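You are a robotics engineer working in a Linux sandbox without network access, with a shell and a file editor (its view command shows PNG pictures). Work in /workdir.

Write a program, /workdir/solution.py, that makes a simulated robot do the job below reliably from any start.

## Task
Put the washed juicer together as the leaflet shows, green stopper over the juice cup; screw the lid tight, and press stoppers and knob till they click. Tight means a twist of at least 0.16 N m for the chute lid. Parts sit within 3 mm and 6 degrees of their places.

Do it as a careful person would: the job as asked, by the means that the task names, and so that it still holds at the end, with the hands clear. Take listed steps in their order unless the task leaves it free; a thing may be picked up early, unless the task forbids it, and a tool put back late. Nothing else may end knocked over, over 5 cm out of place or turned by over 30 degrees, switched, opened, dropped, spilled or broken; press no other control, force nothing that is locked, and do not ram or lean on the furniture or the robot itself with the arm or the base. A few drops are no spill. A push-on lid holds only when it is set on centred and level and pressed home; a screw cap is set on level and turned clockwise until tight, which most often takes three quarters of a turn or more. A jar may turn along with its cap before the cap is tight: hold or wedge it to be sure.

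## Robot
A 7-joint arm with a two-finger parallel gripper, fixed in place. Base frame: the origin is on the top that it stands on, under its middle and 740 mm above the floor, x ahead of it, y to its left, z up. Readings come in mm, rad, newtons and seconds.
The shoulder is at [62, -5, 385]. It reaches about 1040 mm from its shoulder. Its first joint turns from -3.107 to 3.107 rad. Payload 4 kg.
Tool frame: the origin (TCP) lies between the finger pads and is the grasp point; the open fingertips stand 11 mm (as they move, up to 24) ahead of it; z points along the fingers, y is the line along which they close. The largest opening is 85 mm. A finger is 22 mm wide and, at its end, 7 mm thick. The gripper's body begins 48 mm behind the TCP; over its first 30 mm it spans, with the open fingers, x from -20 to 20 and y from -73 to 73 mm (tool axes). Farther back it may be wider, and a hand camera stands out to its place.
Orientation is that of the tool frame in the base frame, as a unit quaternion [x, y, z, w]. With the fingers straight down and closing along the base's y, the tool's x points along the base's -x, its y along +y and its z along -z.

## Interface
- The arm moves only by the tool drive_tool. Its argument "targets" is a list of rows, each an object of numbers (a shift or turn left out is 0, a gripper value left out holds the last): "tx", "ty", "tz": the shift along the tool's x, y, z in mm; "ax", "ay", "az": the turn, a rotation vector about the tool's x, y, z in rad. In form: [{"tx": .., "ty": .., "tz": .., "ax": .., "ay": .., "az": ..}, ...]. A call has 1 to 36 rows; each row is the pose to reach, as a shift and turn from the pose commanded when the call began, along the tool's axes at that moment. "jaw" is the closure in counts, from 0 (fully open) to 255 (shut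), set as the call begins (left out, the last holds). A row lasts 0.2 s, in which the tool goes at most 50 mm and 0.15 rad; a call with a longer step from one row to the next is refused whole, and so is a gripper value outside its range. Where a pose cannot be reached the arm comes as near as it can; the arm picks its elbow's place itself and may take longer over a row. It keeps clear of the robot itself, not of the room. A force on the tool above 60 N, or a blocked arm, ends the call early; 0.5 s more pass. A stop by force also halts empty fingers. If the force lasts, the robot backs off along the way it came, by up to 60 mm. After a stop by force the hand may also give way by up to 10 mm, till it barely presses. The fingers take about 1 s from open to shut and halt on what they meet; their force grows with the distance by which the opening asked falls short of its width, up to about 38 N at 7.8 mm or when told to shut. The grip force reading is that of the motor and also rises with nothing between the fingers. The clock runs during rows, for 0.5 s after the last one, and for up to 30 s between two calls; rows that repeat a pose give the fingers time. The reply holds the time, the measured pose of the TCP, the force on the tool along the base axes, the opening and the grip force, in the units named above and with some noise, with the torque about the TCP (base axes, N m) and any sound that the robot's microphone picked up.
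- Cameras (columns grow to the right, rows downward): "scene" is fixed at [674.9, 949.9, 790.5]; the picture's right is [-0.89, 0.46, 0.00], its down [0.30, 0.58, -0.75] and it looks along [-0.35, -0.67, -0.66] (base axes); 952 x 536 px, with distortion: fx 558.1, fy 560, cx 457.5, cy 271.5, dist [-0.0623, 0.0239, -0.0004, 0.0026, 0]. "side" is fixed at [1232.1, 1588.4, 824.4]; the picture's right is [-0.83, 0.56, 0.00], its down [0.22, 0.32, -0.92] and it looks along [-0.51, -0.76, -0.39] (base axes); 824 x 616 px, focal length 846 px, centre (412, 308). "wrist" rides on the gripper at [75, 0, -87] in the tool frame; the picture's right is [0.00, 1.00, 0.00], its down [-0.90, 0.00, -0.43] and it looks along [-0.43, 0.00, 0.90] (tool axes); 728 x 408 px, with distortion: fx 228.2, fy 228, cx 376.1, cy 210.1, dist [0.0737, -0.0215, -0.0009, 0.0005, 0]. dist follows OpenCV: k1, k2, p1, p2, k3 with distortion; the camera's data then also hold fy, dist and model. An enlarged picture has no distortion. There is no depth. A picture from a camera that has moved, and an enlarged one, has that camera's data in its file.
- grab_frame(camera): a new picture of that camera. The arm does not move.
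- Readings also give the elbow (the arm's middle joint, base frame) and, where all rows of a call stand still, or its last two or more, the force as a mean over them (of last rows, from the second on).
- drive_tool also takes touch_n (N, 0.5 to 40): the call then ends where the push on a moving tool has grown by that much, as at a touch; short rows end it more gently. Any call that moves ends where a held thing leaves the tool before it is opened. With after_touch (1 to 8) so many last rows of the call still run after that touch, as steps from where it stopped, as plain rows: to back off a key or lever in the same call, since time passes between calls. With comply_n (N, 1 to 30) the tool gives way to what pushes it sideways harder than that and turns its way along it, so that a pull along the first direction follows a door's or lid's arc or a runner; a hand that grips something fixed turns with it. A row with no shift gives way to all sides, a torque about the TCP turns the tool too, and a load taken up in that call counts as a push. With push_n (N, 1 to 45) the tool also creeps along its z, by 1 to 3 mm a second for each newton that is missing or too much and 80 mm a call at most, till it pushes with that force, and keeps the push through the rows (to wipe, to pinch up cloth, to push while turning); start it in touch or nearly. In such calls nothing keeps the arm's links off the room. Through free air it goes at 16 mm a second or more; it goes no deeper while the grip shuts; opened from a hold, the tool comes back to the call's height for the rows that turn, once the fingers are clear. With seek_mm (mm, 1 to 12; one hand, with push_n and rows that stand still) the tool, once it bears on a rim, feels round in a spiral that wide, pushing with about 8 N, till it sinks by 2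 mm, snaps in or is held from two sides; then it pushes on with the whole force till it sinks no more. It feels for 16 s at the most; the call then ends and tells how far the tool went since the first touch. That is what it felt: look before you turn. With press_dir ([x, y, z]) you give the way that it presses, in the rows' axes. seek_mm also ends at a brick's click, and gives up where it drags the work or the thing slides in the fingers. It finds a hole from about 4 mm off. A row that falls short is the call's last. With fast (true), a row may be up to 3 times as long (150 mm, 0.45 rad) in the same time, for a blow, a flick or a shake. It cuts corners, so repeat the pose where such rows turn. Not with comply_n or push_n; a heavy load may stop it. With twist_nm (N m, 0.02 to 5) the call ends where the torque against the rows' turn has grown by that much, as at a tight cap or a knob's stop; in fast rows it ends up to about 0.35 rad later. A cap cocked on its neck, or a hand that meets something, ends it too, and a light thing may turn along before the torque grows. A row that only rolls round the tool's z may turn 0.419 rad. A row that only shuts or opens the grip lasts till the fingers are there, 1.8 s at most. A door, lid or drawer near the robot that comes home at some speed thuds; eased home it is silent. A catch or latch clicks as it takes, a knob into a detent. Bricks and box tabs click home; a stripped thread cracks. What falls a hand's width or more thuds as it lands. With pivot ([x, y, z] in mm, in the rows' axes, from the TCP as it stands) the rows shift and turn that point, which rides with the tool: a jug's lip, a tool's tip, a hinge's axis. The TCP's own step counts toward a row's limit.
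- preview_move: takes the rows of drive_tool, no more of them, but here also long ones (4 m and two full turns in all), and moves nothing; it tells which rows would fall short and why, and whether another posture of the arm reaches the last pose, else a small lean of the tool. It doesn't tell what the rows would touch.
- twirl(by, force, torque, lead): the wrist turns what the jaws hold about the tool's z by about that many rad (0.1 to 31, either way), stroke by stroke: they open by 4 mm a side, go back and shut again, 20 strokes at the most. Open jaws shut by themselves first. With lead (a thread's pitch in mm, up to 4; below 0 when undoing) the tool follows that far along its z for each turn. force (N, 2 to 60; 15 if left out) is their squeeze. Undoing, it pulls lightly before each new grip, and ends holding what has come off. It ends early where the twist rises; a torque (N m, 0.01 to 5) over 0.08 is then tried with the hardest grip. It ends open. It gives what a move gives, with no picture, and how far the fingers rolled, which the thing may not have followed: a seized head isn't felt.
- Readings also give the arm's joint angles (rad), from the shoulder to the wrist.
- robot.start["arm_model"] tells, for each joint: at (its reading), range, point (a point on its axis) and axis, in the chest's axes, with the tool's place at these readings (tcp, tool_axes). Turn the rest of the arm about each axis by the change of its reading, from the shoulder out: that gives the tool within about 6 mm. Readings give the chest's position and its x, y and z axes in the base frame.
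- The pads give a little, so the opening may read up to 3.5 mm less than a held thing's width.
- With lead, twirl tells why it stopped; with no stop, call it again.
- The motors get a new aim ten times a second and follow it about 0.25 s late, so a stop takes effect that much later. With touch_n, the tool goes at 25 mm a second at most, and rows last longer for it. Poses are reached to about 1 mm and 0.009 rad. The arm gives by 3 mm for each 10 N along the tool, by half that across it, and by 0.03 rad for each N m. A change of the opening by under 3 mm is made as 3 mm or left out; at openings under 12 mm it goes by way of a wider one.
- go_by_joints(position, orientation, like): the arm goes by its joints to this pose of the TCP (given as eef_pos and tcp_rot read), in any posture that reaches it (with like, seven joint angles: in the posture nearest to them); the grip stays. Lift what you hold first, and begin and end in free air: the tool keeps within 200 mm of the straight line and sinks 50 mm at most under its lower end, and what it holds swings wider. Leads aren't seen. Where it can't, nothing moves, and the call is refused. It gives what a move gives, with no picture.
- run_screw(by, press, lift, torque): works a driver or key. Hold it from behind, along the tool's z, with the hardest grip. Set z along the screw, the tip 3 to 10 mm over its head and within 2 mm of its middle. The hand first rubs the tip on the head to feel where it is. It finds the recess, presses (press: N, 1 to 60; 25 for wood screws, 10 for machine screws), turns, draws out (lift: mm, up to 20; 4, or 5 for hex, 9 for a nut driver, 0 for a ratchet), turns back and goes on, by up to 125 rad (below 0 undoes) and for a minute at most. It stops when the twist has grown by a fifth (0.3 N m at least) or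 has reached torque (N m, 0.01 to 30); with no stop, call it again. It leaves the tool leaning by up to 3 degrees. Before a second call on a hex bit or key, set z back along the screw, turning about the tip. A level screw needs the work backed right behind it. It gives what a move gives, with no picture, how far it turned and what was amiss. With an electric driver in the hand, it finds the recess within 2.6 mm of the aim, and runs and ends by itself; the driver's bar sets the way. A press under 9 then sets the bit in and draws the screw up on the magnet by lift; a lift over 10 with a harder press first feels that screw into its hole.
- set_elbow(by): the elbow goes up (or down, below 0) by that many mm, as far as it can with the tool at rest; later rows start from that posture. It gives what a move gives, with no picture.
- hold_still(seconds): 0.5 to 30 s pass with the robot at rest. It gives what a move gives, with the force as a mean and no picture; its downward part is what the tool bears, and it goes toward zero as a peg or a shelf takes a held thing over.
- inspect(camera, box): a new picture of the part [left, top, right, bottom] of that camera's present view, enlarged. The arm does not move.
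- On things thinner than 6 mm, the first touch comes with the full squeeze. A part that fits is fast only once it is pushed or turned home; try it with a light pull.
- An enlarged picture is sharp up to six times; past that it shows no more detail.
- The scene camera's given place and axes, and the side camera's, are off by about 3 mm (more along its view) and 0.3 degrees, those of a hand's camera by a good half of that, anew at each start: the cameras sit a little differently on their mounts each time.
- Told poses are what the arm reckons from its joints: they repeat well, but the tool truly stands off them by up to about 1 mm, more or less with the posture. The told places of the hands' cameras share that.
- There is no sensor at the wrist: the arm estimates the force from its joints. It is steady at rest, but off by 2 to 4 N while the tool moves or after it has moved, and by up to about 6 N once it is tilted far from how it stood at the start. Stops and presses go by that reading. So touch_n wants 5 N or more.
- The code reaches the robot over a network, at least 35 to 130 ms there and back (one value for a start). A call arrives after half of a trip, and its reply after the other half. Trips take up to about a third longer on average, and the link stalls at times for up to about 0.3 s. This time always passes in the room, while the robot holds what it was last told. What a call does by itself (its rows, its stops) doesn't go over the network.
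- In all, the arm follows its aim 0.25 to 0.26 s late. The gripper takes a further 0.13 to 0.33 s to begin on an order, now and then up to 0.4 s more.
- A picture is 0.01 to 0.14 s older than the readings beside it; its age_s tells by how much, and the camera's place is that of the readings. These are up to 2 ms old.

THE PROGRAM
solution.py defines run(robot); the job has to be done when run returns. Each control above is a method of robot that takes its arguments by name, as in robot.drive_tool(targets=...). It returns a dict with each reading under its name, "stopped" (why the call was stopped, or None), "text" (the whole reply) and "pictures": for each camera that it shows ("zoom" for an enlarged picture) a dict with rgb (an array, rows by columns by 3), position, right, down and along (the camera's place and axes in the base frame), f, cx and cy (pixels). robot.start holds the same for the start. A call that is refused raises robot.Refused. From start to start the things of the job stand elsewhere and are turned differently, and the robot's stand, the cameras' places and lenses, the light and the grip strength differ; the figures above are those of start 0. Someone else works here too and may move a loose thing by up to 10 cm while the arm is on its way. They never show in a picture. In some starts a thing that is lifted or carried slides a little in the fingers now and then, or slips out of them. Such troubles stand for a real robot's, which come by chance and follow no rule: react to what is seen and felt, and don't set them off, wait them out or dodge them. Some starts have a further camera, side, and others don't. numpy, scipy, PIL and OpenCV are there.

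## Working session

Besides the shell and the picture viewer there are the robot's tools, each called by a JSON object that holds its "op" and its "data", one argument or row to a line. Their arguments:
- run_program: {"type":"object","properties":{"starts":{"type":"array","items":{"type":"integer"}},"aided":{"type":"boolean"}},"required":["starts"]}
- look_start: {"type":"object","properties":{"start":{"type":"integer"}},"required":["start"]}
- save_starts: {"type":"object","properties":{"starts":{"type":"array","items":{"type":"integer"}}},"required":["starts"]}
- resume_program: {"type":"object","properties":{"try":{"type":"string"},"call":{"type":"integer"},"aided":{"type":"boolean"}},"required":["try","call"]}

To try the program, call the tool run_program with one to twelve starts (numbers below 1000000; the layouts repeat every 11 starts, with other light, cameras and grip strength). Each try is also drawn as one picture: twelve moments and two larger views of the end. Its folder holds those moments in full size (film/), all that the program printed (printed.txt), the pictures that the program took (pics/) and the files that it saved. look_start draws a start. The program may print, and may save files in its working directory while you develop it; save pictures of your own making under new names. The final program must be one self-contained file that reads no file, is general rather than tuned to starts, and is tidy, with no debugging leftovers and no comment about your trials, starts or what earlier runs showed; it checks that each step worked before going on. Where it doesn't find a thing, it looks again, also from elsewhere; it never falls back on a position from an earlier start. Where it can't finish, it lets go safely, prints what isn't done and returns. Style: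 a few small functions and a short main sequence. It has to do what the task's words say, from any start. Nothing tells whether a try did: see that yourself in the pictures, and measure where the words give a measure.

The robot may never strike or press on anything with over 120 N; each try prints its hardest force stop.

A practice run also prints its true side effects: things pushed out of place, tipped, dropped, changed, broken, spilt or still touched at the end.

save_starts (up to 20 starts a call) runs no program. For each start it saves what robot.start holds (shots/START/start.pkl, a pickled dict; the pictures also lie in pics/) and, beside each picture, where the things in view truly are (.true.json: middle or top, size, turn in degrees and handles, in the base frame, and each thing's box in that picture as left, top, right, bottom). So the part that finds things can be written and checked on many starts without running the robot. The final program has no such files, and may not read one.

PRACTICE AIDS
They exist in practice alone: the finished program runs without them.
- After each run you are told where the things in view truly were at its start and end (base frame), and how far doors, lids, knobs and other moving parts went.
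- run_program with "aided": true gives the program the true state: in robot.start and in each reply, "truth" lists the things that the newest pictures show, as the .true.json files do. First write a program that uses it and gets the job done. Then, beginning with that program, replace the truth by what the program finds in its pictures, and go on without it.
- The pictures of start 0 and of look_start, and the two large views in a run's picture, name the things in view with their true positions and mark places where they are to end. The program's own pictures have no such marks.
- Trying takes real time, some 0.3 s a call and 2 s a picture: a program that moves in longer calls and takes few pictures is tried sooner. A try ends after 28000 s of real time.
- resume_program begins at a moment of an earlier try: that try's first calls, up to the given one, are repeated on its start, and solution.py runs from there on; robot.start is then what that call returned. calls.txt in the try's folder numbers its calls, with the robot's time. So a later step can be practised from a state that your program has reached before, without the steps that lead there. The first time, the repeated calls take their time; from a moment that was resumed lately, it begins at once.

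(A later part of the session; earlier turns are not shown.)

```bash
cd /workdir && cat src/10_geometry.py src/20_shapes.py
```

```text
"""Puts the slow juicer together in the order of its leaflet. Lengths are in mm, angles in rad."""
import re
from contextlib import suppress
from dataclasses import dataclass
from functools import cache, cached_property, reduce
from itertools import accumulate, pairwise

import cv2
import numpy as np
from scipy import ndimage
from scipy.optimize import least_squares
from scipy.spatial.transform import Rotation

# ---------------------------------------------------------------- poses (4 x 4 matrices, single or stacked)

X, Y, Z = np.eye(3)


class Trouble(Exception):
    """A step did not work out."""


def pose(turn=(0, 0, 0), at=(0, 0, 0)):
    """The pose with this rotation vector and place."""
    turn, at = np.broadcast_arrays(np.asarray(turn, float), np.asarray(at, float))
    result = np.zeros(turn.shape[:-1] + (4, 4))
    result[..., :3, :3] = Rotation.from_rotvec(turn.reshape(-1, 3).copy()).as_matrix().reshape(turn.shape + (3,))
    result[..., :3, 3], result[..., 3, 3] = at, 1
    return result


def about(axis, angle):
    x, y, z = axis
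    cross, angle = np.array([[0, -z, y, 0], [z, 0, -x, 0], [-y, x, 0, 0], [0, 0, 0, 0]]), np.asarray(angle)[..., None, None]
    return np.eye(4) + np.sin(angle) * cross + (1 - np.cos(angle)) * (cross @ cross)


def shift(offset):
    result = np.tile(np.eye(4), np.shape(offset)[:-1] + (1, 1))
    result[..., :3, 3] = offset
    return result


def place_of(frame):
    return frame[..., :3, 3]


def axis_of(frame):
    return frame[..., :3, 2]


def turn_of(frame):
    return Rotation.from_matrix(frame[..., :3, :3]).as_rotvec()


def carry(frame, points):
    """Points given in a frame, in the axes that the frame is given in."""
    return points @ np.swapaxes(frame[..., :3, :3], -1, -2) + (frame[..., None, :3, 3] if frame.ndim > 2 else frame[:3, 3])


def length(vectors):
    return np.sqrt(np.einsum("...i,...i", vectors, vectors))


def unit(vectors):
    return vectors / np.maximum(length(vectors), 1e-9)[..., None]


def angle_between(a, b):
    return np.arccos(np.clip(np.sum(a * b, -1), -1, 1))


def combinations(*values):
    return [grid.ravel() for grid in np.meshgrid(*values, indexing="ij")]


def full_turn(count):
    return np.arange(count) * 2 * np.pi / count


def box_distance(points, low, high):
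    outside = np.maximum(np.subtract(low, points), np.subtract(points, high))
    return length(np.maximum(outside, 0)) + np.minimum(reduce(np.maximum, np.moveaxis(outside, -1, 0)), 0)


inverse = np.linalg.inv


# ---------------------------------------------------------------- shapes

class Lathe:
    """A solid of revolution. Its outline runs out along the bottom and up the outside, as (radius, height) corners.

    A word among the corners names the colour of the faces from there on."""

    def __init__(self, *outline, at=(0, 0)):
        corners, self.colours, colour = [], [], None
        for entry in outline:
            if isinstance(entry, str):
                colour = entry
            else:
                self.colours += [colour] if corners else []
                corners.append(entry)
        self.colours.append(colour)
        self.start = np.array(corners, float)
        self.step = np.roll(self.start, -1, 0) - self.start
        self.normal = unit(self.step[:, ::-1] * [1, -1])
        self.at = np.array([*at, 0.0])
        self.radius, self.top = self.start.max(0)
        self.corners = self.points(np.repeat(self.start, 24, 0), np.tile(full_turn(24), len(self.start)))

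    @cached_property
    def depth_map(self):
        """Signed distance to the surface over radius and height, in half millimetres, with 80 mm around it."""
        filled = np.zeros((int(2 * self.top) + 321, int(2 * self.radius) + 161), np.uint8)
        cv2.fillPoly(filled, [np.round((self.start + [0, 80]) * 2).astype(np.int32)], 1)
        return (ndimage.distance_transform_edt(1 - filled) - ndimage.distance_transform_edt(filled)) / 2

    def distance(self, points):
        x, y, z = np.moveaxis(points - self.at, -1, 0)
        rows, columns = self.depth_map.shape
        return self.depth_map[np.clip(2 * z + 160.5, 0, rows - 1).astype(int), np.minimum(2 * np.hypot(x, y) + 0.5, columns - 1).astype(int)]

    def points(self, outline, angles):
        """The points at these places of the outline and these angles round the axis."""
        return np.c_[outline[:, 0] * np.cos(angles), outline[:, 0] * np.sin(angles), outline[:, 1]] + self.at

    def hides(self, points, eye):
        """Which points the solid hides from an eye."""
        origin, ray = points - self.at, unit(eye - points)
        rise = np.where(abs(self.step[:, 1]) < 0.01, 0.01, self.step[:, 1])
        slope = self.step[:, 0] / rise
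        reach, growth = self.start[:, 0] + slope * (origin[:, 2:] - self.start[:, 1]), slope * ray[:, 2:]
        a = np.sum(ray[:, :2] ** 2, 1)[:, None] - growth ** 2 + 1e-12
        b = np.sum(ray[:, :2] * origin[:, :2], 1)[:, None] - reach * growth
        square = b ** 2 - a * (np.sum(origin[:, :2] ** 2, 1)[:, None] - reach ** 2)
        root = np.sqrt(np.maximum(square, 0))
        runs = np.stack([root - b, -root - b]) / a
        share = (origin[:, 2:] + runs * ray[:, 2:] - self.start[:, 1]) / rise
        return np.any((square > 0) & (runs > 0.5) & (share >= 0) & (share <= 1), (0, 2))

    def rims(self, eye, spacing):
        """Points, tangents and weights along the circles at the corners. Mere creases count less than outlines."""
        counts = np.where(self.start[:, 0] > 0, np.ceil(2 * np.pi * self.start[:, 0] / spacing), 0).astype(int)
        corner = np.repeat(np.arange(len(counts)), counts)
        angles = np.concatenate([full_turn(count) for count in counts if count])
        points = self.points(self.start[corner], angles)
        faces_eye = [np.sum((self.points(self.normal[face], angles) - self.at) * (eye - points), 1) > 0 for face in (corner - 1, corner)]
        painted = np.array(self.colours) != np.roll(self.colours, 1)
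        bend = 1 - np.sum(self.normal * np.roll(self.normal, 1, 0), 1)
        weights = np.where((faces_eye[0] != faces_eye[1]) | painted[corner], 1.0, 0.4 * np.minimum(bend[corner], 1))
        front = faces_eye[0] | faces_eye[1]
        return points[front], np.c_[-np.sin(angles), np.cos(angles), 0 * angles][front], weights[front]

    def limbs(self, eye, spacing):
        """Points, tangents and weights along the lines where the outer faces turn away from an eye."""
        x, y, z = eye - self.at
        cosine = (self.start[:, 0] + self.step[:, 0] / np.maximum(self.step[:, 1], 1e-6) * (z - self.start[:, 1])) / (np.hypot(x, y) + 1e-6)
        counts = np.where((self.step[:, 1] > 2) & (abs(cosine) < 1), np.ceil(length(self.step) / spacing), 0).astype(int)
        face = np.tile(np.repeat(np.arange(len(counts)), counts), 2)
        shares = np.tile(np.concatenate([(np.arange(count) + 0.5) / max(count, 1) for count in counts]), 2)
        angles = np.arctan2(y, x) + np.arccos(cosine[face]) * np.repeat([1, -1], counts.sum())
        points = self.points(self.start[face] + shares[:, None] * self.step[face] + 0.03 * self.normal[face], angles)
        return points, unit(self.points(self.step[face], angles) - self.at), np.ones(len(face))

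    def skin(self, spacing):
        """Points spread evenly over the surface, their normals and their colours."""
        areas = 2 * np.pi * (self.start[:, 0] + self.step[:, 0] / 2) * length(self.step)
        edges = np.r_[0, np.cumsum(areas)]
        marks = np.arange(spacing ** 2 / 2, edges[-1], spacing ** 2)
        face = np.searchsorted(edges, marks) - 1
        angles = np.arange(len(face)) * np.pi * (3 - np.sqrt(5))
        outline = self.start[face] + ((marks - edges[face]) / areas[face])[:, None] * self.step[face]
        return self.points(outline + 0.03 * self.normal[face], angles), self.points(self.normal[face], angles) - self.at, np.array(self.colours)[face]


class Box:
    def __init__(self, low, high):
        self.low, self.high, self.corners = low, high, np.transpose(combinations(*zip(low, high)))

    def distance(self, points):
        return box_distance(points, self.low, self.high)


class Shape:
    """Lathes that stand side by side on one frame; bulk holds further solids that only count as obstacles."""

    def __init__(self, *lathes, bulk=()):
        self.lathes, self.solids = lathes, (*lathes, *bulk)
        self.round = not any(lathe.at.any() for lathe in lathes[1:])
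        self.radius, self.height = lathes[0].radius, max(lathe.top for lathe in lathes)
        self.corners = np.vstack([solid.corners for solid in self.solids])
        self.middle = lathes[0].at + Z * self.height / 2
        self.size = length(self.corners - self.middle).max()

    @cached_property
    def colour(self):
        """The most vivid of its colours."""
        return max(self.lathes[0].colours, key=lambda colour: np.hypot(*COLOURS[colour][0][:2]))

    @cached_property
    def core(self):
        """The part of the shape that is the same all round."""
        return self if self.round else Shape(self.lathes[0])

    def distance(self, points):
        return np.min([solid.distance(points) for solid in self.solids], 0)

    def hides(self, points, eye):
        return np.any([lathe.hides(points, eye) for lathe in self.lathes], 0)

    def edges(self, eye):
        """The points, tangents and weights of the edges that an eye sees, all in the shape's own frame."""
        pieces = [kind(eye, np.sqrt(self.size) * 0.6) for lathe in self.lathes for kind in (lathe.rims, lathe.limbs)]
        points, tangents, weights = (np.concatenate(column) for column in zip(*pieces))
        seen = ~self.hides(points, eye)
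        return points[seen], tangents[seen], weights[seen]

    @cached_property
    def skin(self):
        return [np.concatenate(column) for column in zip(*(lathe.skin(np.sqrt(self.radius * self.height) / 4) for lathe in self.lathes))]

    def patches(self, eye):
        """The points of the surface that an eye sees well, and their colours."""
        points, normals, colours = self.skin
        facing = np.sum(normals * unit(eye - points), 1) > 0.3
        points, colours = points[facing], colours[facing]
        seen = ~self.hides(points, eye)
        return points[seen], colours[seen]


def cup_shape(colour):
    return Shape(Lathe(colour, (0, 0), (27, 0), (28, 1), (29.7, 85), (27.7, 85), (26, 3), (0, 3)))


def stopper_shape(colour):
    return Shape(Lathe(colour, (0, 0), (3.5, 0), (5, 1.5), (5, 12.5), (7, 12.5), (9, 14.5), (9, 25), (7, 27), (0, 27)))


def socket(colour, x):
    return Lathe(colour, (5.1, 22), (9.5, 22), (9.5, 34), (6.8, 34), (5.1, 32.5), at=(x, 0))


def cup_ring(x):
    return Lathe("grey", (28.8, 8), (32.4, 8), (32.4, 12.2), (30.2, 12.2), (28.8, 10.2), at=(x, 0))


BASE = Shape(Lathe("red", (0, 8), (61, 8), (57.3, 110), "black", (57.1, 115.7), "grey", (57.1, 126.5), (54.7, 126.5), (52.7, 123.5),
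                   (52.7, 115.7), "black", (5, 115.7), "metal", (5, 146), (2.8, 152), (0, 152)),
             cup_ring(100), cup_ring(-100),
             Lathe("grey", (10.6, 8), (14, 8), (14, 35.7), (12, 35.7), (10.6, 33.8), at=(-122, 55)),
             Lathe("metal", (0, 8), (4.3, 8), (4.3, 21), (2.9, 23.8), (0, 23.8), at=(122, 55)))
STAND = Shape(Lathe("white", (5.5, 0), (10, 0), (10, 10), (7, 10), (5.5, 8.5)))
KNOB = Shape(Lathe("metal", (0, 15), (4.3, 15), (4.3, 1.5), (5.8, 0), (11.9, 0), (12.8, 1), (12.8, 14), (12.3, 14.5), (11.2, 18.7), (0, 18.9)))
BRUSH = Shape(Lathe("white", (0, 0), (8.5, 0), (10, 1.5), (10, 50), (5, 68), "green", (8, 68), (8, 96), (0, 96)))
SIEVE = Shape(Lathe("metal", (0, 0), (21, 0), (21, 2.5), (25.7, 20), "green", (29.8, 20), (29.8, 30), (23.8, 30), (22.9, 29), (22.9, 20),
                    "metal", (18.5, 2), (0, 2)))
DRUM = Shape(Lathe("smoke", (12.2, 0), (51.8, 0), (51.8, 55), (48.9, 55), (48.9, 3), (12.2, 3)), socket("green", 81), socket("yellow", -81),
             bulk=[Box((50, -18, 2), (94, 18, 22)), Box((-94, -18, 2), (-50, 18, 22))])
SEAL = Shape(Lathe("orange", (7.3, 0), (10.2, 0), (11.7, 1.5), (11.7, 18.5), (10.2, 20), (7.3, 20), (5.7, 18.4), (5.7, 1.6)))
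WIPER = Shape(Lathe("grey", (39.8, 53), (46.4, 53), (46.4, 64.8), (45.1, 66), (41.5, 66), (39.8, 64.3)),
              Lathe("grey", (39.5, 0), (47.5, 0), (47.5, 7.8), (46.2, 9), (41.4, 9), (39.5, 7.2)),
              bulk=[Lathe((40, 9), (47.5, 9), (47.5, 52), (40, 52))])
STRAINER = Shape(Lathe("black", (12.7, 0), (37.5, 0), (37.5, 3), "metal", (38, 4), (38, 70), "black", (38.7, 70), (38.7, 79), (36.3, 79),
                       (34.6, 77), (35.8, 3), (12.7, 3)))
AUGER = Shape(Lathe("brown", (0, 20), (7, 20), (7, 0), (29, 0), (32.7, 4), (28, 21), (9.5, 52), (8.9, 53), (8.9, 70.3), (7, 72), (0, 72)),
              bulk=[Lathe((0, 21), (30, 21), (15, 53.5), (0, 53.5))])
LID = Shape(Lathe("black", (52.3, 0), (55.5, 0), (55.5, 13), "smoke", (54.3, 13), (54.3, 45), (22.3, 45), (22.3, 85), (20, 85), (20, 112),
                  (17, 112), (17, 42), (52.3, 42)))
HOPPER = Shape(Lathe("red", (20.6, 0), (23.5, 0), (23.5, 17), (47.8, 40), (43.3, 40), (20.6, 18.3)))
PUSHER = Shape(Lathe("black", (0, 0), (13.8, 0), (16, 2.2), (16, 56), (20, 56), (20, 91.5), (17.5, 94), (0, 94)))

SHAPES = {  # large and plain ones first: what has been found can no longer be mistaken for something else
    "base": BASE, "hopper": HOPPER, "lid": LID, "drum": DRUM, "strainer": STRAINER, "pulp cup": cup_shape("black"), "pusher": PUSHER,
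    "auger": AUGER, "wiper": WIPER, "sieve": SIEVE, "brush": BRUSH, "seal": SEAL, "green stopper": stopper_shape("green"),
    "yellow stopper": stopper_shape("yellow"), "juice cup": cup_shape("clear"), "stand": STAND, "other stand": STAND, "knob": KNOB}
```

```bash
cd /workdir && cat src/30_vision.py src/40_arm.py
```

```text
# ---------------------------------------------------------------- pictures

MAT_COLOUR = np.array([135, 153, 165])
COLOURS = {  # the usual log(red / green), log(blue / green) and log(brightness / the mat's), and how much they vary
    "black": ((-0.03, 0.03, -1.2), (0.15, 0.15, 0.45)), "smoke": ((0, -0.03, -0.62), (0.08, 0.08, 0.25)),
    "grey": ((-0.01, 0, -0.2), (0.06, 0.06, 0.5)), "white": ((-0.02, -0.01, 0), (0.06, 0.06, 0.45)),
    "metal": ((-0.04, 0.01, -0.1), (0.09, 0.09, 0.6)), "clear": ((-0.07, 0.03, -0.1), (0.12, 0.12, 0.35)),
    "green": ((-0.4, -0.65, -0.3), (0.2, 0.33, 0.7)), "yellow": ((0.18, -0.9, -0.1), (0.14, 0.35, 0.6)),
    "orange": ((0.52, -0.5, -0.1), (0.18, 0.24, 0.6)), "red": ((1.1, -0.08, -0.4), (0.38, 0.2, 0.6)),
    "brown": ((0.28, -0.25, -0.8), (0.14, 0.17, 0.45))}


def likeness(tones, colours):
    """How much each tone looks like the colour named, from 0 to 1."""
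    usual, spread = np.moveaxis(np.array([COLOURS[colour] for colour in colours], np.float32).reshape(-1, 2, 3), 1, 0)
    return np.exp(-0.5 * np.sum(((tones - usual) / spread) ** 2, -1))


class View:
    """A picture without distortion and the pose of its camera. One from the hand's camera also knows the arm."""

    def __init__(self, picture, arm=None):
        self.rgb, self.f, self.centre = picture["rgb"], picture["f"], np.array([picture["cx"], picture["cy"]]) - 0.5
        if picture.get("dist") is not None:
            lens = np.array([[self.f, 0, picture["cx"]], [0, picture["fy"], picture["cy"]], [0, 0, 1]])
            self.rgb = cv2.undistort(self.rgb, lens, np.asarray(picture["dist"], float))
        axes = np.c_[picture["right"], picture["down"], picture["along"]]
        self.told = pose(Rotation.from_matrix(axes).as_rotvec(), picture["position"])
        self.arm, self.opening = arm, arm and arm.opening
        self.size = np.array(self.rgb.shape[1::-1])

    @property
    def camera(self):
        return self.told @ self.arm.camera_error if self.arm else self.told

    def project(self, points):
        camera = self.camera
        seen = (points - place_of(camera)) @ camera[:3, :3]
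        return self.centre + self.f * seen[..., :2] / np.maximum(seen[..., 2:], 1)

    def project_shifted(self, points, offsets, free):
        """The columns and rows of the points for each offset, and whether they lie in the free part of the picture."""
        camera = self.camera
        seen, moves = np.float32((points - place_of(camera)) @ camera[:3, :3]), np.float32(offsets @ camera[:3, :3])
        x, y, z = (moves[:, None, axis] + seen[:, axis] for axis in range(3))
        zoom = np.float32(self.f) / np.maximum(z, 1)
        x, y = x * zoom + np.float32(self.centre[0]), y * zoom + np.float32(self.centre[1])
        return x, y, lookup(self.unexplained(()) if free is None else free, x, y) > 0.5

    def unexplained(self, things):
        """The picture as ones, with zeros at its border and over these things."""
        free = np.zeros(self.rgb.shape[:2], np.float32)
        free[3:-3, 3:-3] = 1
        for thing in things:
            for solid in thing.shape.solids:
                outline = cv2.convexHull(self.project(carry(thing.frame, solid.corners)).round().astype(np.int32))
                cv2.polylines(cv2.fillConvexPoly(free, outline, 0), [outline], True, 0, 5)
        return free

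    def holds(self, pixels, margin=3):
        x, y = np.moveaxis(pixels, -1, 0)
        return (x > margin) & (y > margin) & (x < self.size[0] - 1 - margin) & (y < self.size[1] - 1 - margin)

    def scale(self, point):
        """Pixels per millimetre at a point."""
        return self.f / max((point - place_of(self.camera)) @ axis_of(self.camera), 30)

    def shows(self, points, others):
        """Which points neither the fingers nor the other things hide."""
        eye = place_of(self.camera)
        centres, radii = joined(finger_spheres(self.opening), mirrored([(5, y, tip_reach(self.opening) - 66, 26) for y in (10, 30, 50)]))
        centres = carry(self.told @ inverse(CAMERA), centres) - eye
        along = unit(points - eye) @ centres.T
        behind_hand = (np.sum(centres ** 2, 1) - along ** 2 < (radii + 1.5) ** 2) & (along < length(points - eye)[:, None] + 4)
        return ~behind_hand.any(1) & ~hidden_by(others, points, eye)

    def outline(self, thing, others):
        """The thing's visible edge points in its own frame, the edges' normals in the picture, and weights."""
        points, tangents, weights = thing.shape.edges(carry(inverse(thing.frame), place_of(self.camera)))
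        placed = carry(thing.frame, points)
        run = self.project(carry(thing.frame, points + tangents)) - self.project(placed)
        weights = weights * np.minimum(length(run) / self.scale(thing.middle), 1)
        seen = self.shows(placed, others)
        return points[seen], (unit(run)[:, ::-1] * [1, -1])[seen], weights[seen]

    @cached_property
    def smooth(self):
        """The picture with less grain, and with the colour cast taken out."""
        return cv2.GaussianBlur((self.rgb * self.arm.gains).astype(np.float32), (0, 0), 1.2)

    @cached_property
    def tones(self):
        red, green, blue = np.moveaxis(np.log(self.smooth + 8), -1, 0)
        return np.dstack([red - green, blue - green, np.maximum(np.max([red, green, blue], 0) - np.log(np.float32(MAT_COLOUR[2])), -1.4)])

    @cached_property
    def edge_distances(self):
        """The distance to the nearest edge, for eight directions of its normal, one picture below the other."""
        dx, dy = (cv2.Sobel(self.smooth, cv2.CV_32F, *order, scale=8) for order in ((1, 0), (0, 1)))
        edges = cv2.Canny(dx.astype(np.int16), dy.astype(np.int16), 64, 128, L2gradient=True) > 0
        angles = np.arctan2(2 * np.sum(dx * dy, 2), np.sum(dx ** 2 - dy ** 2, 2)) / 2
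        return np.vstack([cv2.distanceTransform(np.uint8(~edges | (abs(np.sin(angles - angle)) > 0.4)), cv2.DIST_L2, 3)
                          for angle in full_turn(8) / 2])


def hidden_by(things, points, eye):
    """Which points these things hide from an eye."""
    hidden, rays = np.zeros(len(points), bool), unit(points - eye)
    for thing in things:
        near = length(np.cross(rays, thing.middle - eye)) < thing.shape.size
        if near.any():
            own = inverse(thing.frame)
            hidden[near] |= thing.shape.hides(carry(own, points[near]), carry(own, eye))
    return hidden


def lookup(image, x, y):
    """The image's values at these columns and rows."""
    x_rows, y_rows = (np.resize(np.float32(values), (x.size // 1024 + 1, 1024)) for values in (x, y))
    values = cv2.remap(image, x_rows, y_rows, cv2.INTER_LINEAR)
    return values.reshape(-1, *image.shape[2:])[:x.size].reshape(x.shape + image.shape[2:])


def sample(image, pixels):
    return lookup(image, pixels[..., 0], pixels[..., 1])


def find_mat(view):
    """The pose and the half sides of the blue mat in a picture of the whole table, or None."""
    red, _, blue = np.moveaxis(cv2.blur(view.rgb, (3, 3)) + 5.0, -1, 0)
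    blueness = np.log(blue / red)
    mask = (blueness > np.median(blueness) + 0.2) & (blue > 0.5 * np.median(view.rgb))
    x, y = np.meshgrid(np.arange(-400, 1200, 4.0), np.arange(-1000, 1000, 4.0))
    seen = sample(mask.astype(np.float32), view.project(np.stack([x, y, np.full_like(x, MAT_TOP)], -1))) > 0.5
    seen = ndimage.binary_opening(seen, np.ones((5, 5)))
    labels, count = ndimage.label(ndimage.binary_dilation(seen, iterations=10))
    if not count:
        return None
    inside = seen & (labels == 1 + np.argmax(np.bincount(labels[seen])[1:]))
    middle, sides, angle = cv2.minAreaRect(np.c_[x[inside], y[inside]].astype(np.float32))
    mat = pose(Z * np.radians(angle + (90 if sides[1] > sides[0] else 0)), (*middle, 0))
    if carry(inverse(mat), SHOULDER)[1] < 0:
        mat = mat @ about(Z, np.pi)
    return mat, np.sort(sides)[::-1] / 2


# ---------------------------------------------------------------- the arm and the hand

SHOULDER, UPPER_ARM, FOREARM, HAND = np.array([60.0, 0.0, 385.0]), 420.9, 314.5, 309.6
JOINT_LOW, JOINT_HIGH = np.array([[-3.0, -0.5, -3.0, 0.3, -3.0, -2.0, -3.0], [3.0, 2.1, 3.0, 2.5, 3.0, 2.0, 3.0]])
JOINT_AXES, JOINT_OFFSETS = np.array([Z, Y, -Z, Y, -Z, Y, -Z]), shift([SHOULDER, 0 * Z, 0 * Z, Z * UPPER_ARM, Z * FOREARM, 0 * Z, 0 * Z])
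FLANGE = pose(Z * np.pi, Z * HAND)
POINTING_DOWN = about(Y, np.pi)
CAMERA = pose(at=(75, 0, -87.4)) @ about(Y, -0.445) @ about(Z, np.pi / 2)
FULLY_OPEN = 85.0
POLE = np.array([-15.0, 155.0])


def tip_reach(opening):
    """How far the fingertips stand ahead of the TCP: they swing forward as they close."""
    return 57.15 * np.sqrt(1 - (opening / 114.3 - 0.103) ** 2) - 32.8


def mirrored(spheres):
    spheres = np.vstack([spheres, np.array(spheres) * [1, -1, 1, 1]])
    return spheres[:, :3], spheres[:, 3]


def joined(*spheres):
    return [np.concatenate(column) for column in zip(*spheres)]


def finger_spheres(opening):
    """Centres and radii of spheres that fill the fingers and their links."""
    side, tip = opening / 2, tip_reach(opening)
    finger = [(x, side + 3.5, tip - back, 3.5) for x in (-7.5, 0, 7.5) for back in (3.5, 10, 17, 25, 34)]
    finger += [(x, side + out, tip - 1, 1) for x in (-10, 0, 10) for out in (1, 6)]
    finger += [(x, side + 9, tip - back, 4.5) for x in (-3.5, 3.5) for back in (10.5, 20, 31)]
    finger += [(x, side + out, tip - back, 10) for x in (-6, 6) for out, back in ((10, 46), (21, 51))]
    finger += [(0, side * share + out, (tip - 51) * share - back, 17) for share, out, back in ((0.6, 35, 36), (0.2, 48, 70))]
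    return mirrored(finger)


def hand_spheres(opening):
    """Spheres that fill the whole hand. Those behind the fingers include room to spare."""
    body = [(0, 0, -67, 20), (-42, 0, -100, 27), (55, 0, -115, 18), (0, 0, -275, 58), (0, 0, -HAND, 62)]
    body = np.array(body + [(0, 0, -back, 46) for back in (120, 155, 195, 235)])
    return joined(finger_spheres(opening), mirrored([(0, 18, -80, 23), (85, 8, -100, 26), (58, 22, -152, 30)]), (body[:, :3], body[:, 3]))


def joint_frames(joints):
    links = (offset @ about(axis, angle) for offset, axis, angle in zip(JOINT_OFFSETS, JOINT_AXES, np.moveaxis(joints, -1, 0)))
    return np.array(list(accumulate(links, np.matmul)))


def tool_pose(joints):
    return joint_frames(joints)[-1] @ FLANGE


def followed(joints, path):
    """The joint angles along a path of tool poses. The arm takes each step with the least motion of its joints."""
    result = []
    for goal in np.repeat(path, 2, 0):
        frames = joint_frames(joints)
        tool, axes = frames[-1] @ FLANGE, np.einsum("nij,nj->ni", frames[:, :3, :3], JOINT_AXES)
        rates = np.c_[np.cross(axes, place_of(tool) - place_of(frames)) / 1000, axes]
        wanted = np.r_[(place_of(goal) - place_of(tool)) / 1000, turn_of(goal @ inverse(tool))]
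        joints = joints + rates @ np.linalg.solve(rates.T @ rates + 1e-4 * np.eye(6), wanted)
        result.append(joints)
    return np.array(result[1::2])


def wrist_of(tools):
    """Where the wrist is, seen from the shoulder."""
    return place_of(tools) - axis_of(tools) * HAND - SHOULDER


def ball_joint(turn, sign):
    """The angles about z, y and z that make up a turn; the middle one has the given sign."""
    return (np.arctan2(sign * turn[..., 1, 2], sign * turn[..., 0, 2]), sign * np.arccos(np.clip(turn[..., 2, 2], -1, 1)),
            np.arctan2(sign * turn[..., 2, 1], -sign * turn[..., 2, 0]))


def postures(tools):
    """Six sets of joint angles for each tool pose: the elbow up or a little to either side, the wrist bent either way."""
    wrist = wrist_of(tools)
    span = length(wrist)
    elbow = np.arccos(np.clip((span ** 2 - UPPER_ARM ** 2 - FOREARM ** 2) / (2 * UPPER_ARM * FOREARM), -1, 1))
    lean = np.arccos(wrist[:, 2] / span) - np.arctan2(FOREARM * np.sin(elbow), UPPER_ARM + FOREARM * np.cos(elbow))
    elbow_up, bend = about(Z, np.arctan2(wrist[:, 1], wrist[:, 0])) @ about(Y, lean), about(Y, elbow)
    options = []
    for swivel in (0, 0.4, -0.4):
        upper = pose(unit(wrist) * swivel) @ elbow_up
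        first, second, third = ball_joint(upper, np.where(upper[:, 2, 0] > 0, -1, 1))
        rest = np.swapaxes(upper @ bend, 1, 2) @ tools @ about(Z, np.pi)
        for sign in (1, -1):
            fifth, sixth, seventh = ball_joint(rest, sign)
            options.append(np.c_[first, second, -third, elbow, -fifth, sixth, -seventh])
    return np.array(options)


def straight(start, end, steps):
    """Poses along the straight way from one pose to another, the last one included."""
    shares = np.arange(1, steps + 1)[:, None] / steps
    return shift(shares * (place_of(end) - place_of(start))) @ start @ pose(shares * turn_of(inverse(start) @ end))


def paced(path, step, turn):
    """A path cut into rows of at most this length and turn, which start and end gently."""
    efforts = np.maximum(length(np.diff(place_of(path), axis=0)) / step, length(turn_of(inverse(path[:-1]) @ path[1:])) / turn)
    marks = np.r_[0, np.cumsum(efforts + 1e-9)]
    strides = np.ones(int(np.ceil(marks[-1] + (1.0 if marks[-1] > 2 else 0))))
    strides[[0, -1]] = 0.5
    positions = np.interp(np.cumsum(strides) / strides.sum() * marks[-1], marks, np.arange(len(path)))
    index = np.minimum(positions.astype(int), len(path) - 2)
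    shares = (positions - index)[:, None]
    return (shift(shares * (place_of(path[index + 1]) - place_of(path[index]))) @ path[index]
            @ pose(shares * turn_of(inverse(path[index]) @ path[index + 1])))


class Arm:
    """The robot's calls in terms of poses in the base frame, with the latest readings."""

    def __init__(self, robot):
        self.robot = robot
        self.camera_error, self.gains = np.eye(4), np.ones(3)
        self.load = None  # the thing in the fingers, in the tool's frame
        self.clicks = 0
        self.read(robot.start)

    def read(self, reply):
        self.tool = pose(Rotation.from_quat(reply["tcp_rot"]).as_rotvec(), reply["eef_pos"])
        self.joints, self.elbow, self.opening = np.array(reply["joint angles"]), np.array(reply["elbow"]), reply["grip_width"]
        self.force, self.torque, self.grip_force = np.array(reply["force"]), np.array(reply["torque"]), reply["gripper_force"]
        self.stopped = reply["stopped"]
        self.clicks += bool(re.search("heard.*(snap|click)", reply["text"]))

    def call(self, control, **arguments):
        self.read(getattr(self.robot, control)(**arguments))
        if self.load and "left the tool" in (self.stopped or ""):
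            self.load = None
            raise Trouble("it slipped out of the fingers")

    @property
    def carried(self):
        """The thing in the fingers, in the base frame."""
        return self.load and Thing(self.load.shape, self.tool @ self.load.frame)

    def load_spheres(self):
        points = self.load.corners[::2] if self.load else np.zeros((0, 3))
        return points, np.full(len(points), 2.0)

    def rows(self, poses):
        steps = inverse(self.tool) @ poses
        return [dict(zip(("tx", "ty", "tz", "ax", "ay", "az"), row.tolist())) for row in np.c_[place_of(steps), turn_of(steps)]]

    def drive(self, poses, **options):
        """Sends the poses as rows, less than half a turn in each call, until they end or a call is stopped."""
        count = 1 + np.argmax(np.r_[length(turn_of(inverse(self.tool) @ poses[:36]))[1:] > 2.85, True])
        self.call("drive_tool", targets=self.rows(poses[:count]), **options)
        if count < len(poses) and not self.stopped:
            self.drive(poses[count:], **options)

    def follow(self, path, **options):
        """Goes along a path through free air, briskly if the hand is empty, and comes to rest."""
        poses = paced(path, *((38, 0.12) if self.load else (70, 0.24)))
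        self.drive(np.concatenate([poses, poses[-1:]]), fast=not self.load, **options)
        if self.stopped:
            raise Trouble(self.stopped)

    def glide(self, goal, step=25, **options):
        self.drive(paced(np.array([self.tool, goal]), step, 0.1), **options)

    def home_in(self, goal):
        """Goes to a pose nearby as exactly as the arm can, unless it meets something."""
        for allowed in (0.5, 0.8, 1.1):
            if self.miss(goal) > allowed:
                self.drive(np.concatenate([paced(np.array([self.tool, goal]), 25, 0.1), goal[None]]), touch_n=10)
                if self.stopped:
                    break

    def miss(self, goal):
        """How far the tool is from a pose, counting a turn by what it moves at 60 mm."""
        return length(place_of(goal) - place_of(self.tool)) + 60 * length(turn_of(inverse(self.tool) @ goal))

    def set_jaw(self, opening):
        self.drive(self.tool[None], jaw=jaw_counts(opening))

    def raise_elbow(self):
        """Brings the elbow back over the line from the shoulder to the wrist if it has swung out."""
        if abs(np.cross(unit(wrist_of(self.tool) * [1, 1, 0]), self.elbow - SHOULDER)[2]) > 110:
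            self.call("set_elbow", by=200)

    def go_by_joints(self, line):
        """Goes along a straight line of joint angles, in hops short enough to keep to it. A hop that is refused is made in rows."""
        hops = int(np.max(abs(line[-1] - line[0]))) + 1
        for start, end in pairwise(np.linspace(line[0], line[-1], hops + 1)):
            tools = tool_pose(np.linspace(start, end, 7))
            try:
                self.call("go_by_joints", position=place_of(tools[-1]).tolist(), like=end.tolist(),
                          orientation=Rotation.from_matrix(tools[-1, :3, :3]).as_quat().tolist())
            except self.robot.Refused:
                self.follow(np.concatenate([self.tool[None], tools[1:]]))
            if self.stopped:
                raise Trouble(self.stopped)

    def stand_clear(self):
        with suppress(Trouble, self.robot.Refused):
            self.follow(np.array([self.tool, raised(self.tool, hand_spheres(self.opening), 400)]))

    def picture(self, points, zoom=6):
        """An enlarged picture from the hand's camera that holds these points."""
        lens = self.robot.start["pictures"]["wrist"]
        seen = carry(inverse(self.tool @ CAMERA), points)
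        pixels = seen[:, :2] / np.maximum(seen[:, 2:], 20) * lens["f"] + [lens["cx"], lens["cy"]]
        frame = np.array(lens["rgb"].shape[1::-1])
        half = frame / 2 * np.clip(np.max(np.ptp(np.clip(pixels, 0, frame), axis=0) / frame), 1 / zoom, 0.9)
        middle = np.clip((np.clip(pixels.min(0), 0, frame) + np.clip(pixels.max(0), 0, frame)) / 2, half, frame - half)
        reply = self.robot.inspect(camera="wrist", box=np.r_[middle - half, middle + half].round().astype(int).tolist())
        return View(reply["pictures"]["zoom"], self)


def jaw_counts(opening):
    return int(np.clip(round(255 * (1 - opening / FULLY_OPEN)), 0, 255))
```

```bash
cd /workdir && cat src/50_world.py src/60_fit.py
```

```text
# ---------------------------------------------------------------- the table and free ways over it

MAT_TOP, TRAY_TOP, TRAY_HALF = 12.0, 20.0, np.array([145, 75])


@dataclass(eq=False)
class Thing:
    shape: Shape
    frame: np.ndarray

    @property
    def middle(self):
        return carry(self.frame, self.shape.middle)

    @property
    def corners(self):
        return carry(self.frame, self.shape.corners)

    def distance(self, points):
        return self.shape.distance(carry(inverse(self.frame), points))


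class Table:
    """What is known of the mat and of the things on and around it. The mat's y points towards the robot."""

    def __init__(self, mat, half):
        self.mat, self.half, self.things, self.fitted = mat, half, {}, []

    def others(self, name):
        return [thing for other, thing in self.things.items() if other != name]

    def slabs(self):
        """The frames, half sides and heights of what things rest on: the mat, and the tray of the motor base."""
        base = self.things.get("base")
        return [(self.mat, self.half, MAT_TOP)] + ([(shift(-Z * base.frame[2, 3]) @ base.frame, TRAY_HALF, TRAY_TOP)] if base else [])

    def ground(self, places):
        """The height of the ground under places."""
        return np.max([top * np.all(abs(carry(inverse(frame), places)[..., :2]) < half, -1) for frame, half, top in self.slabs()], 0)

    def levels(self, spot, radius):
        """The heights that the ground has near a spot."""
        return np.unique(self.ground(spot + radius * about(Z, full_turn(12))[:, :3, 0]))

    def grounded(self, thing):
        """A thing that seems a little above or in the ground, set on it."""
        height = np.min(thing.corners[:, 2] - self.ground(thing.corners * 0.9 + thing.middle * 0.1))
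        return Thing(thing.shape, shift(-Z * height) @ thing.frame) if abs(height) < 3.5 else thing

    def vacant_ground(self, things):
        """A fine grid of places on and around the mat, and which of them these things leave free."""
        x, y = np.meshgrid(*(np.arange(-half - 170, half + 170, 3.0) for half in self.half))
        places = carry(self.mat, np.dstack([x, y, 0 * x]))
        places[..., 2] = self.ground(places)
        vacant = self.room_distance(places) > 0
        for thing in things:
            vacant &= length(places[..., :2] - thing.middle[:2]) > thing.shape.radius
        return places, vacant

    def ground_distance(self, points):
        slabs = [box_distance(carry(inverse(frame), points), [*-half, -50], [*half, top]) for frame, half, top in self.slabs()]
        return np.min([points[..., 2], *slabs], 0)

    def room_distance(self, points):
        """The distance to the robot's own stand, to the wall, and to the strip behind the mat where the leaflet leans."""
        x, y, z = np.moveaxis(carry(inverse(self.mat), points), -1, 0)
        leaflet = np.maximum(np.maximum(self.half[1] + 25 + 0.35 * z - y, z - 275), 35 - x)
        column = np.maximum(length(points[..., :2] - SHOULDER[:2]) - 55, z - 440)
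        pole = length(points[..., :2] - POLE) - 40
        return np.min([leaflet, column, pole, box_distance(points, (-110, -145, 0), (120, 245, 105)), x + self.half[0] + 170], 0)

    def gap(self, points, radii, skip=None):
        """For each group of spheres, how far it stays from everything but the skipped thing."""
        gaps = self.ground_distance(points) - radii
        above = gaps.min(-1) > 0
        points, left = points[above], gaps[above] + radii
        left, squares = np.minimum(left, self.room_distance(points)), length(points) ** 2
        for thing in self.others(skip):
            near = squares - 2 * points @ thing.middle < (thing.shape.size + radii + 25) ** 2 - thing.middle @ thing.middle
            left[near] = np.minimum(left[near], thing.distance(points[near])) if near.any() else 0
        gaps[above] = left - radii
        return gaps.min(-1)

    def clearance(self, frames, spheres, skip=None):
        """The gap for spheres that ride on each of these frames."""
        return self.gap(carry(frames, spheres[0]), spheres[1], skip)

    def strain(self, joints):
        """What speaks against postures: joints near their ends, a twisted wrist, an elbow swung out, links near things."""
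        room = np.minimum(joints - JOINT_LOW, JOINT_HIGH - joints)
        cost, possible = np.full(joints.shape[:-1], np.inf), room.min(-1) > 0
        joints, room = joints[possible], room[possible]
        elbow, wrist = place_of(joint_frames(joints)[3:5])
        links = [elbow + (end - elbow) * share for end, shares in ((SHOULDER, (0, 0.2, 0.4)), (wrist, (0.25, 0.5, 0.75))) for share in shares]
        cramped = np.sum(np.maximum(0, 1 - room / [0.4, 0.3, 0.4, 0.2, 0.4, 0.3, 0.8]) ** 2, 1)
        swung = abs(np.cross(unit((wrist - SHOULDER) * [1, 1, 0]), elbow - SHOULDER)[:, 2])
        cost[possible] = np.where(self.gap(np.stack(links, 1), 65) > 0, 2 * cramped + swung / 200 + 0.2 * abs(joints[:, 4]), np.inf)
        return cost

    def effort(self, tools, near=None):
        """The postures for tool poses, and what speaks against each, counting the way from the joint angles near."""
        options = postures(tools)
        return options, self.strain(options) + 0.8 * (options[..., 5] < 0) + (0 if near is None else 0.3 * length(options - near))


def within_reach(tools):
    """Tool poses drawn in towards the shoulder, or pushed out from it, as far as the arm's reach demands."""
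    wrist = wrist_of(tools)
    level = wrist * [1, 1, 0]
    reach = np.clip(length(level), *(np.sqrt(np.maximum(span ** 2 - wrist[..., 2] ** 2, 120 ** 2)) for span in (265, 718)))
    return shift(unit(level) * reach[..., None] - level) @ tools


def raised(tool, spheres, height):
    """A tool pose lifted till its spheres are above a height."""
    return within_reach(shift(Z * max(0, height - np.min(carry(tool, spheres[0])[:, 2] - spheres[1]))) @ tool)


def route(arm, table, goal, posture, spheres):
    """The lowest way to a pose and posture that keeps well clear of everything: straight up, across by the joints, straight down.

    Returns how much room it has to spare, its tool poses, and the joint angles of its stretch across."""
    best = -np.inf, None, None
    for height in range(140, 420, 40):
        up, down = (straight(tool, raised(tool, spheres, height), 6) for tool in (arm.tool, goal))
        across = np.linspace(followed(arm.joints, up)[-1], followed(posture, down)[-1], 17)
        path = np.concatenate([arm.tool[None], up, tool_pose(across[1:-1]), down[::-1], goal[None]])
        gaps = table.clearance(path, spheres)
        wanted = [min(gaps[end], 20) - 2 + 0.03 * length(place_of(path) - place_of(path[end])) ** 1.3 for end in (0, -1)]
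        spare = np.min(gaps - np.minimum(np.min(wanted, 0), 20) * np.r_[np.full(7, 0.3), np.ones(16), np.full(6, 0.3)])
        spare -= 10 * np.isinf(table.strain(across[4:]).max())
        best = (spare, path, across) if spare > best[0] + 1 else best
        if spare >= 0:
            break
    return best


def best_route(arm, table, goal, spheres, onward):
    """The route to the easiest posture from which the arm can go on along a path."""
    options, costs = (each[:, 0] for each in table.effort(goal[None], arm.joints))
    options, costs, best = options[np.isfinite(costs)], costs[np.isfinite(costs)], (-np.inf, None, None)
    costs += [np.minimum(table.strain(followed(option, onward)), 60).mean() for option in options]
    for option in options[np.argsort(costs)][np.sort(costs) < costs.min(initial=np.inf) + 8]:
        if best[0] < -3:
            best = max(best, route(arm, table, goal, option, spheres), key=lambda found: found[0])
    log('route', round(best[0], 1)) if best[0] < -3 else 0  #dev
    if best[0] < -25:
        raise Trouble("the arm has no free way there")
    return best[1:]


def travel(arm, table, goal, opening=None, onward=()):
    """Takes the hand, with what it holds, to a pose over the things in its way. From there it can go on to the onward poses."""
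    spheres = joined(hand_spheres(max(arm.opening, opening or 0)), arm.load_spheres())
    onward, jaw = paced(np.array([goal, goal, *onward]), 35, 0.12), {} if opening is None else {"jaw": jaw_counts(opening)}
    arm.raise_elbow()
    path, across = best_route(arm, table, goal, spheres, onward)
    if table.strain(followed(arm.joints, paced(np.concatenate([path, onward]), 35, 0.12)))[2:].max(initial=0) < 3.2:
        arm.follow(path, **jaw)
    else:
        arm.follow(path[:7], **jaw)
        arm.go_by_joints(across)
        arm.follow(np.concatenate([arm.tool[None], path[-7:]]))
    if arm.miss(goal) > 5:
        arm.follow(np.array([arm.tool, goal]))
    if arm.miss(goal) > 8:
        raise Trouble("the arm does not get there")


def viewpoint(arm, table, target, distance, side, across=None, name=None):
    """A tool pose from which the camera looks at a target from about that side, with the fingers out of the way.

    The picture's long side lies along the direction called across, and nothing stands before the thing named."""
    azimuth, tilt, roll = combinations(full_turn(12), [0, 0.2, 0.4, 0.6, 0.8], full_turn(16))
    sights = shift(target) @ about(Z, azimuth) @ about(Y, tilt) @ about(Z, roll - azimuth + np.arctan2(*table.mat[1::-1, 0]))
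    tools = sights @ shift(Z * distance) @ POINTING_DOWN @ about(X, -0.21) @ inverse(CAMERA)
    cost = table.effort(tools, arm.joints)[1].min(0) + 3 * angle_between(axis_of(sights), unit(side))
    if across is not None:
        cost += 8 * (1 - abs(tools[:, :3, 1] @ across))
    if name:
        points, eyes = table.things[name].corners[::5], target + distance * axis_of(sights[::16])
        cost += 4 * np.repeat([hidden_by(table.others(name), points, eye).mean() for eye in eyes], 16)
    spheres = hand_spheres(FULLY_OPEN)
    cost += np.maximum(0, 25 - table.clearance(tools, spheres))
    cost += np.maximum(0, 130 - np.min(carry(tools, spheres[0])[..., 2] - spheres[1], 1))
    if not np.isfinite(cost.min()):
        raise Trouble("no place to look from")
    return tools[np.argmin(cost)]

# ---------------------------------------------------------------- fitting shapes to pictures

def edge_offsets(view, pixels, normals, reach):
    """How far along its normal the likeliest edge lies from each pixel, and how clear it is (0 to 1)."""
    steps = np.arange(-np.ceil(2.5 * reach) - 2, np.ceil(2.5 * reach) + 3)
    profiles = sample(view.smooth, pixels[:, None] + steps[:, None] * normals[:, None])
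    slopes = length(profiles[:, 2:] - profiles[:, :-2]) / 2
    before, here, after = slopes[:, :-2], slopes[:, 1:-1], slopes[:, 2:]
    clarity = np.where((here > before) & (here >= after), here ** 2 / (here ** 2 + 12), 0)
    best = np.arange(len(pixels)), np.argmax(clarity * np.sqrt(here) * np.exp(-0.5 * (steps[2:-2] / reach) ** 2), 1)
    between = 0.5 * (before - after)[best] / np.minimum((before - 2 * here + after)[best], -1e-6)
    return steps[2:-2][best[1]] + np.clip(between, -0.5, 0.5), clarity[best]


def edge_equations(view, thing, others, pivot, reach):
    """Weighted equations for the turn and shift of a thing about a pivot, and of the camera, that bring its edges onto the picture's."""
    points, normals, weights = view.outline(thing, others)
    points = carry(thing.frame, points)
    pixels, scale = view.project(points), view.scale(thing.middle)
    reach = max(reach * scale, 1.0)
    offsets, clarity = edge_offsets(view, pixels, normals, reach)
    weights = np.sqrt(view.holds(pixels, 2 + reach) * weights * clarity / (1 + (2 * offsets / reach) ** 2)) / (1.5 + 0.7 * scale)
    seen = carry(inverse(view.camera), points)
    pull = view.f / seen[:, 2:] * np.c_[normals, -np.sum(normals * seen[:, :2], 1) / seen[:, 2]]
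    own_pull = pull @ (inverse(view.camera) @ pivot)[:3, :3]
    return np.c_[np.cross(carry(inverse(pivot), points), own_pull), own_pull, -np.cross(seen, pull), -pull, offsets] * weights[:, None]


def refine(thing, views, others, slack, pivot=None, reach=3.0, camera_slack=(0,) * 6):
    """The thing with its edges drawn onto those of the pictures.

    Slack tells how far it may turn about and shift along the pivot's axes; reach, how far off its edges may be."""
    pivot = shift(thing.middle) if pivot is None else pivot
    slack, change, first, arm = np.r_[slack, camera_slack], np.zeros(12), inverse(pivot) @ thing.frame, views[0].arm
    error, views = arm.camera_error, showing(views, thing) or views[:1]
    for step in np.geomspace(reach, 0.5, 9):
        equations = np.vstack([edge_equations(view, thing, others, pivot @ pose(change[:3], change[3:6]), step) for view in views])
        rates = equations[:, :12] * slack
        change += slack * np.linalg.solve(rates.T @ rates + np.eye(12), rates.T @ equations[:, 12] - change / (slack + 1e-12))
        thing, arm.camera_error = Thing(thing.shape, pivot @ pose(change[:3], change[3:6]) @ first), error @ pose(change[6:9], change[9:])
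    return thing


def showing(views, thing):
    return [view for view in views if view.holds(view.project(thing.middle), -0.5 * thing.shape.size * view.scale(thing.middle))]


def tally(view, thing, others, tolerance, offsets, free=None):
    """For each shift of a thing: how much of its edges a picture shows, how much it could show, and the same for its colours."""
    most = 2000 if len(offsets) == 1 else 60
    points, normals, weights = view.outline(thing, others)
    skip = len(points) // most + 1
    x, y, held = view.project_shifted(carry(thing.frame, points[::skip]), offsets, free)
    direction = np.float32(np.round(np.arctan2(normals[::skip, 1], normals[::skip, 0]) / np.pi * 8) % 8)
    misses = lookup(view.edge_distances, x, y + direction * len(view.rgb)) / np.float32(1 + tolerance * view.scale(thing.middle))
    edges = [(held * np.maximum(0, 1 - misses ** 2)) @ weights[::skip] * skip, held @ weights[::skip] * skip]
    points, colours = thing.shape.patches(carry(inverse(thing.frame), place_of(view.camera)))
    skip = 3 * len(points) // most + 1
    points, colours = carry(thing.frame, points[::skip]), colours[::skip]
    x, y, held = view.project_shifted(points, offsets, free)
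    weights = skip * view.shows(points, others) * [1 + 5 * np.hypot(*COLOURS[colour][0][:2]) for colour in colours]
    return np.array(edges + [(held * likeness(lookup(view.tones, x, y), colours)) @ weights, held @ weights])


def rating(tallies):
    """A mark from 0 to 1 for the edges and colours that are borne out; little evidence counts against them."""
    return tallies[0] / (tallies[1] + 10) * np.sqrt(tallies[2] / (tallies[3] + 3))


def agreement(thing, views, others, tolerance=1.5, offsets=np.zeros((1, 3))):
    """How well the pictures bear out a thing when it is shifted by each offset."""
    return rating(sum((tally(view, thing, others, tolerance, offsets) for view in showing(views, thing)), np.zeros((4, len(offsets)))))


def peaks(heat, places, radius, count):
    heat = (heat * (heat == ndimage.maximum_filter(heat, int(radius / 2) + 3))).ravel()
    best = np.argsort(-heat)[:count]
    return places.reshape(-1, 3)[best[heat[best] > 0.5 * heat.max()]]


def upright_spots(shape, views, others, places, vacant):
    """The places where the pictures look most like the shape standing."""
    tallies = np.zeros((4, *vacant.shape))
    for view in views:
        inside, below = vacant & view.holds(view.project(places + shape.middle), 0), np.r_[place_of(view.camera)[:2], MAT_TOP]
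        tallies[:, inside] += tally(view, Thing(shape.core, shift(below)), [], 3, places[inside] - below, view.unexplained(others))
    return peaks(rating(tallies), places, shape.radius, 5)


def coloured_spots(shape, views, others, places, vacant):
    """The places where the pictures show the shape's colour, and edges that cross, which nothing else explains."""
    heat, cover = np.zeros((2, *vacant.shape))
    for view in views:
        free, pixels = view.unexplained(others), view.project(places + Z * min(shape.height / 2, shape.radius))
        window = (int(2 * shape.size * view.f / view.camera[2, 3]) + 1,) * 2
        edges = [cv2.blur(free * (part == 0), window) for part in np.split(view.edge_distances, 8)]
        crossing = np.sqrt(np.maximum(np.max(np.minimum(edges[:4], edges[4:]), 0), 0))
        heat += view.holds(pixels) * sample(crossing * cv2.blur(free * likeness(view.tones, [shape.colour]), window), pixels)
        cover += view.holds(pixels)
    return peaks(ndimage.gaussian_filter(heat / (cover + 0.5), shape.size / 12) * vacant, places, shape.size, 4)


def turned(core, shape, views):
    """A shape on its core, turned so that the details on its sides match the pictures best."""
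    details = [Shape(lathe) for lathe in shape.lathes[1:]]
    frames = core.frame @ about(Z, full_turn(90))
    return Thing(shape, max(frames, key=lambda frame: sum(agreement(Thing(detail, frame), views, [core], 4)[0] for detail in details)))


def lying(shape, views, table, spot):
    """The leaning and lying poses near a spot that match the pictures best, roughly."""
    step, levels = 2 + shape.radius / 20, table.levels(spot, shape.size + 15)
    span = step * np.arange(-np.ceil(4 + shape.size / 12), np.ceil(4 + shape.size / 12) + 1)
    offsets = np.transpose(combinations(span, span, levels - levels[0]))
    azimuth, tilt = combinations(full_turn(24), [0.3, 0.6, 0.9, 1.2, np.pi / 2, 1.85, 2.1])
    found = []
    for turn in [*(about(Z, azimuth) @ about(Y, tilt)), about(Y, np.pi)]:
        frame = shift(np.r_[(spot - carry(turn, shape.middle))[:2], levels[0] - carry(turn, shape.corners)[:, 2].min()]) @ turn
        scores = agreement(Thing(shape, frame), views, [], step, offsets)
        found.append((scores.max(), Thing(shape, shift(offsets[np.argmax(scores)]) @ frame)))
    return [thing for _, thing in sorted(found, key=lambda entry: -entry[0])[:6]]


def settle(thing, views, others, reach=3.0):
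    """A loose thing refined; one that stands stays level on its ground."""
    if axis_of(thing.frame)[2] > 0.9999:
        return refine(thing, views, others, (0, 0, 0.1, 5, 5, 0), reach=reach)
    thing = refine(thing, views, others, (0.2, 0.2, 0.2, 5, 5, 2), reach=reach)
    return Thing(thing.shape, thing.frame @ about(Z, np.arctan2(-thing.frame[2, 1], -thing.frame[2, 0]) * thing.shape.round))


def overlap(thing, other):
    depth = -np.min(other.shape.distance(carry(inverse(other.frame) @ thing.frame, thing.shape.skin[0])))
    return depth > 2 or length(thing.middle - other.middle) < 0.8 * other.shape.radius


def best_of(guesses, views, others):
    things = [settle(thing, views, others) for thing in guesses]
    scored = [(agreement(thing, views, others)[0], thing) for thing in things if not any(overlap(thing, other) for other in others)]
    return max(scored + [(0, None)], key=lambda entry: entry[0])


def search(name, views, table):
    """How well a thing matches the pictures at best, and in which pose."""
    shape, others = SHAPES[name], table.others(name)
    ground = table.vacant_ground(others)
    best = best_of([Thing(shape.core, shift(spot)) for spot in upright_spots(shape, views, others, *ground)], views, others)
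    if not shape.round:
        return best_of([turned(best[1], shape, views)] if best[1] else [], views, others)
    for spot in coloured_spots(shape, views, others, *ground) if best[0] < SURE else ():
        score, thing = best_of(lying(shape, views, table, spot), views, others)
        best = (score, thing) if score > 1.1 * best[0] else best
        if best[0] > SURE:
            break
    return best


SURE = 0.55
```

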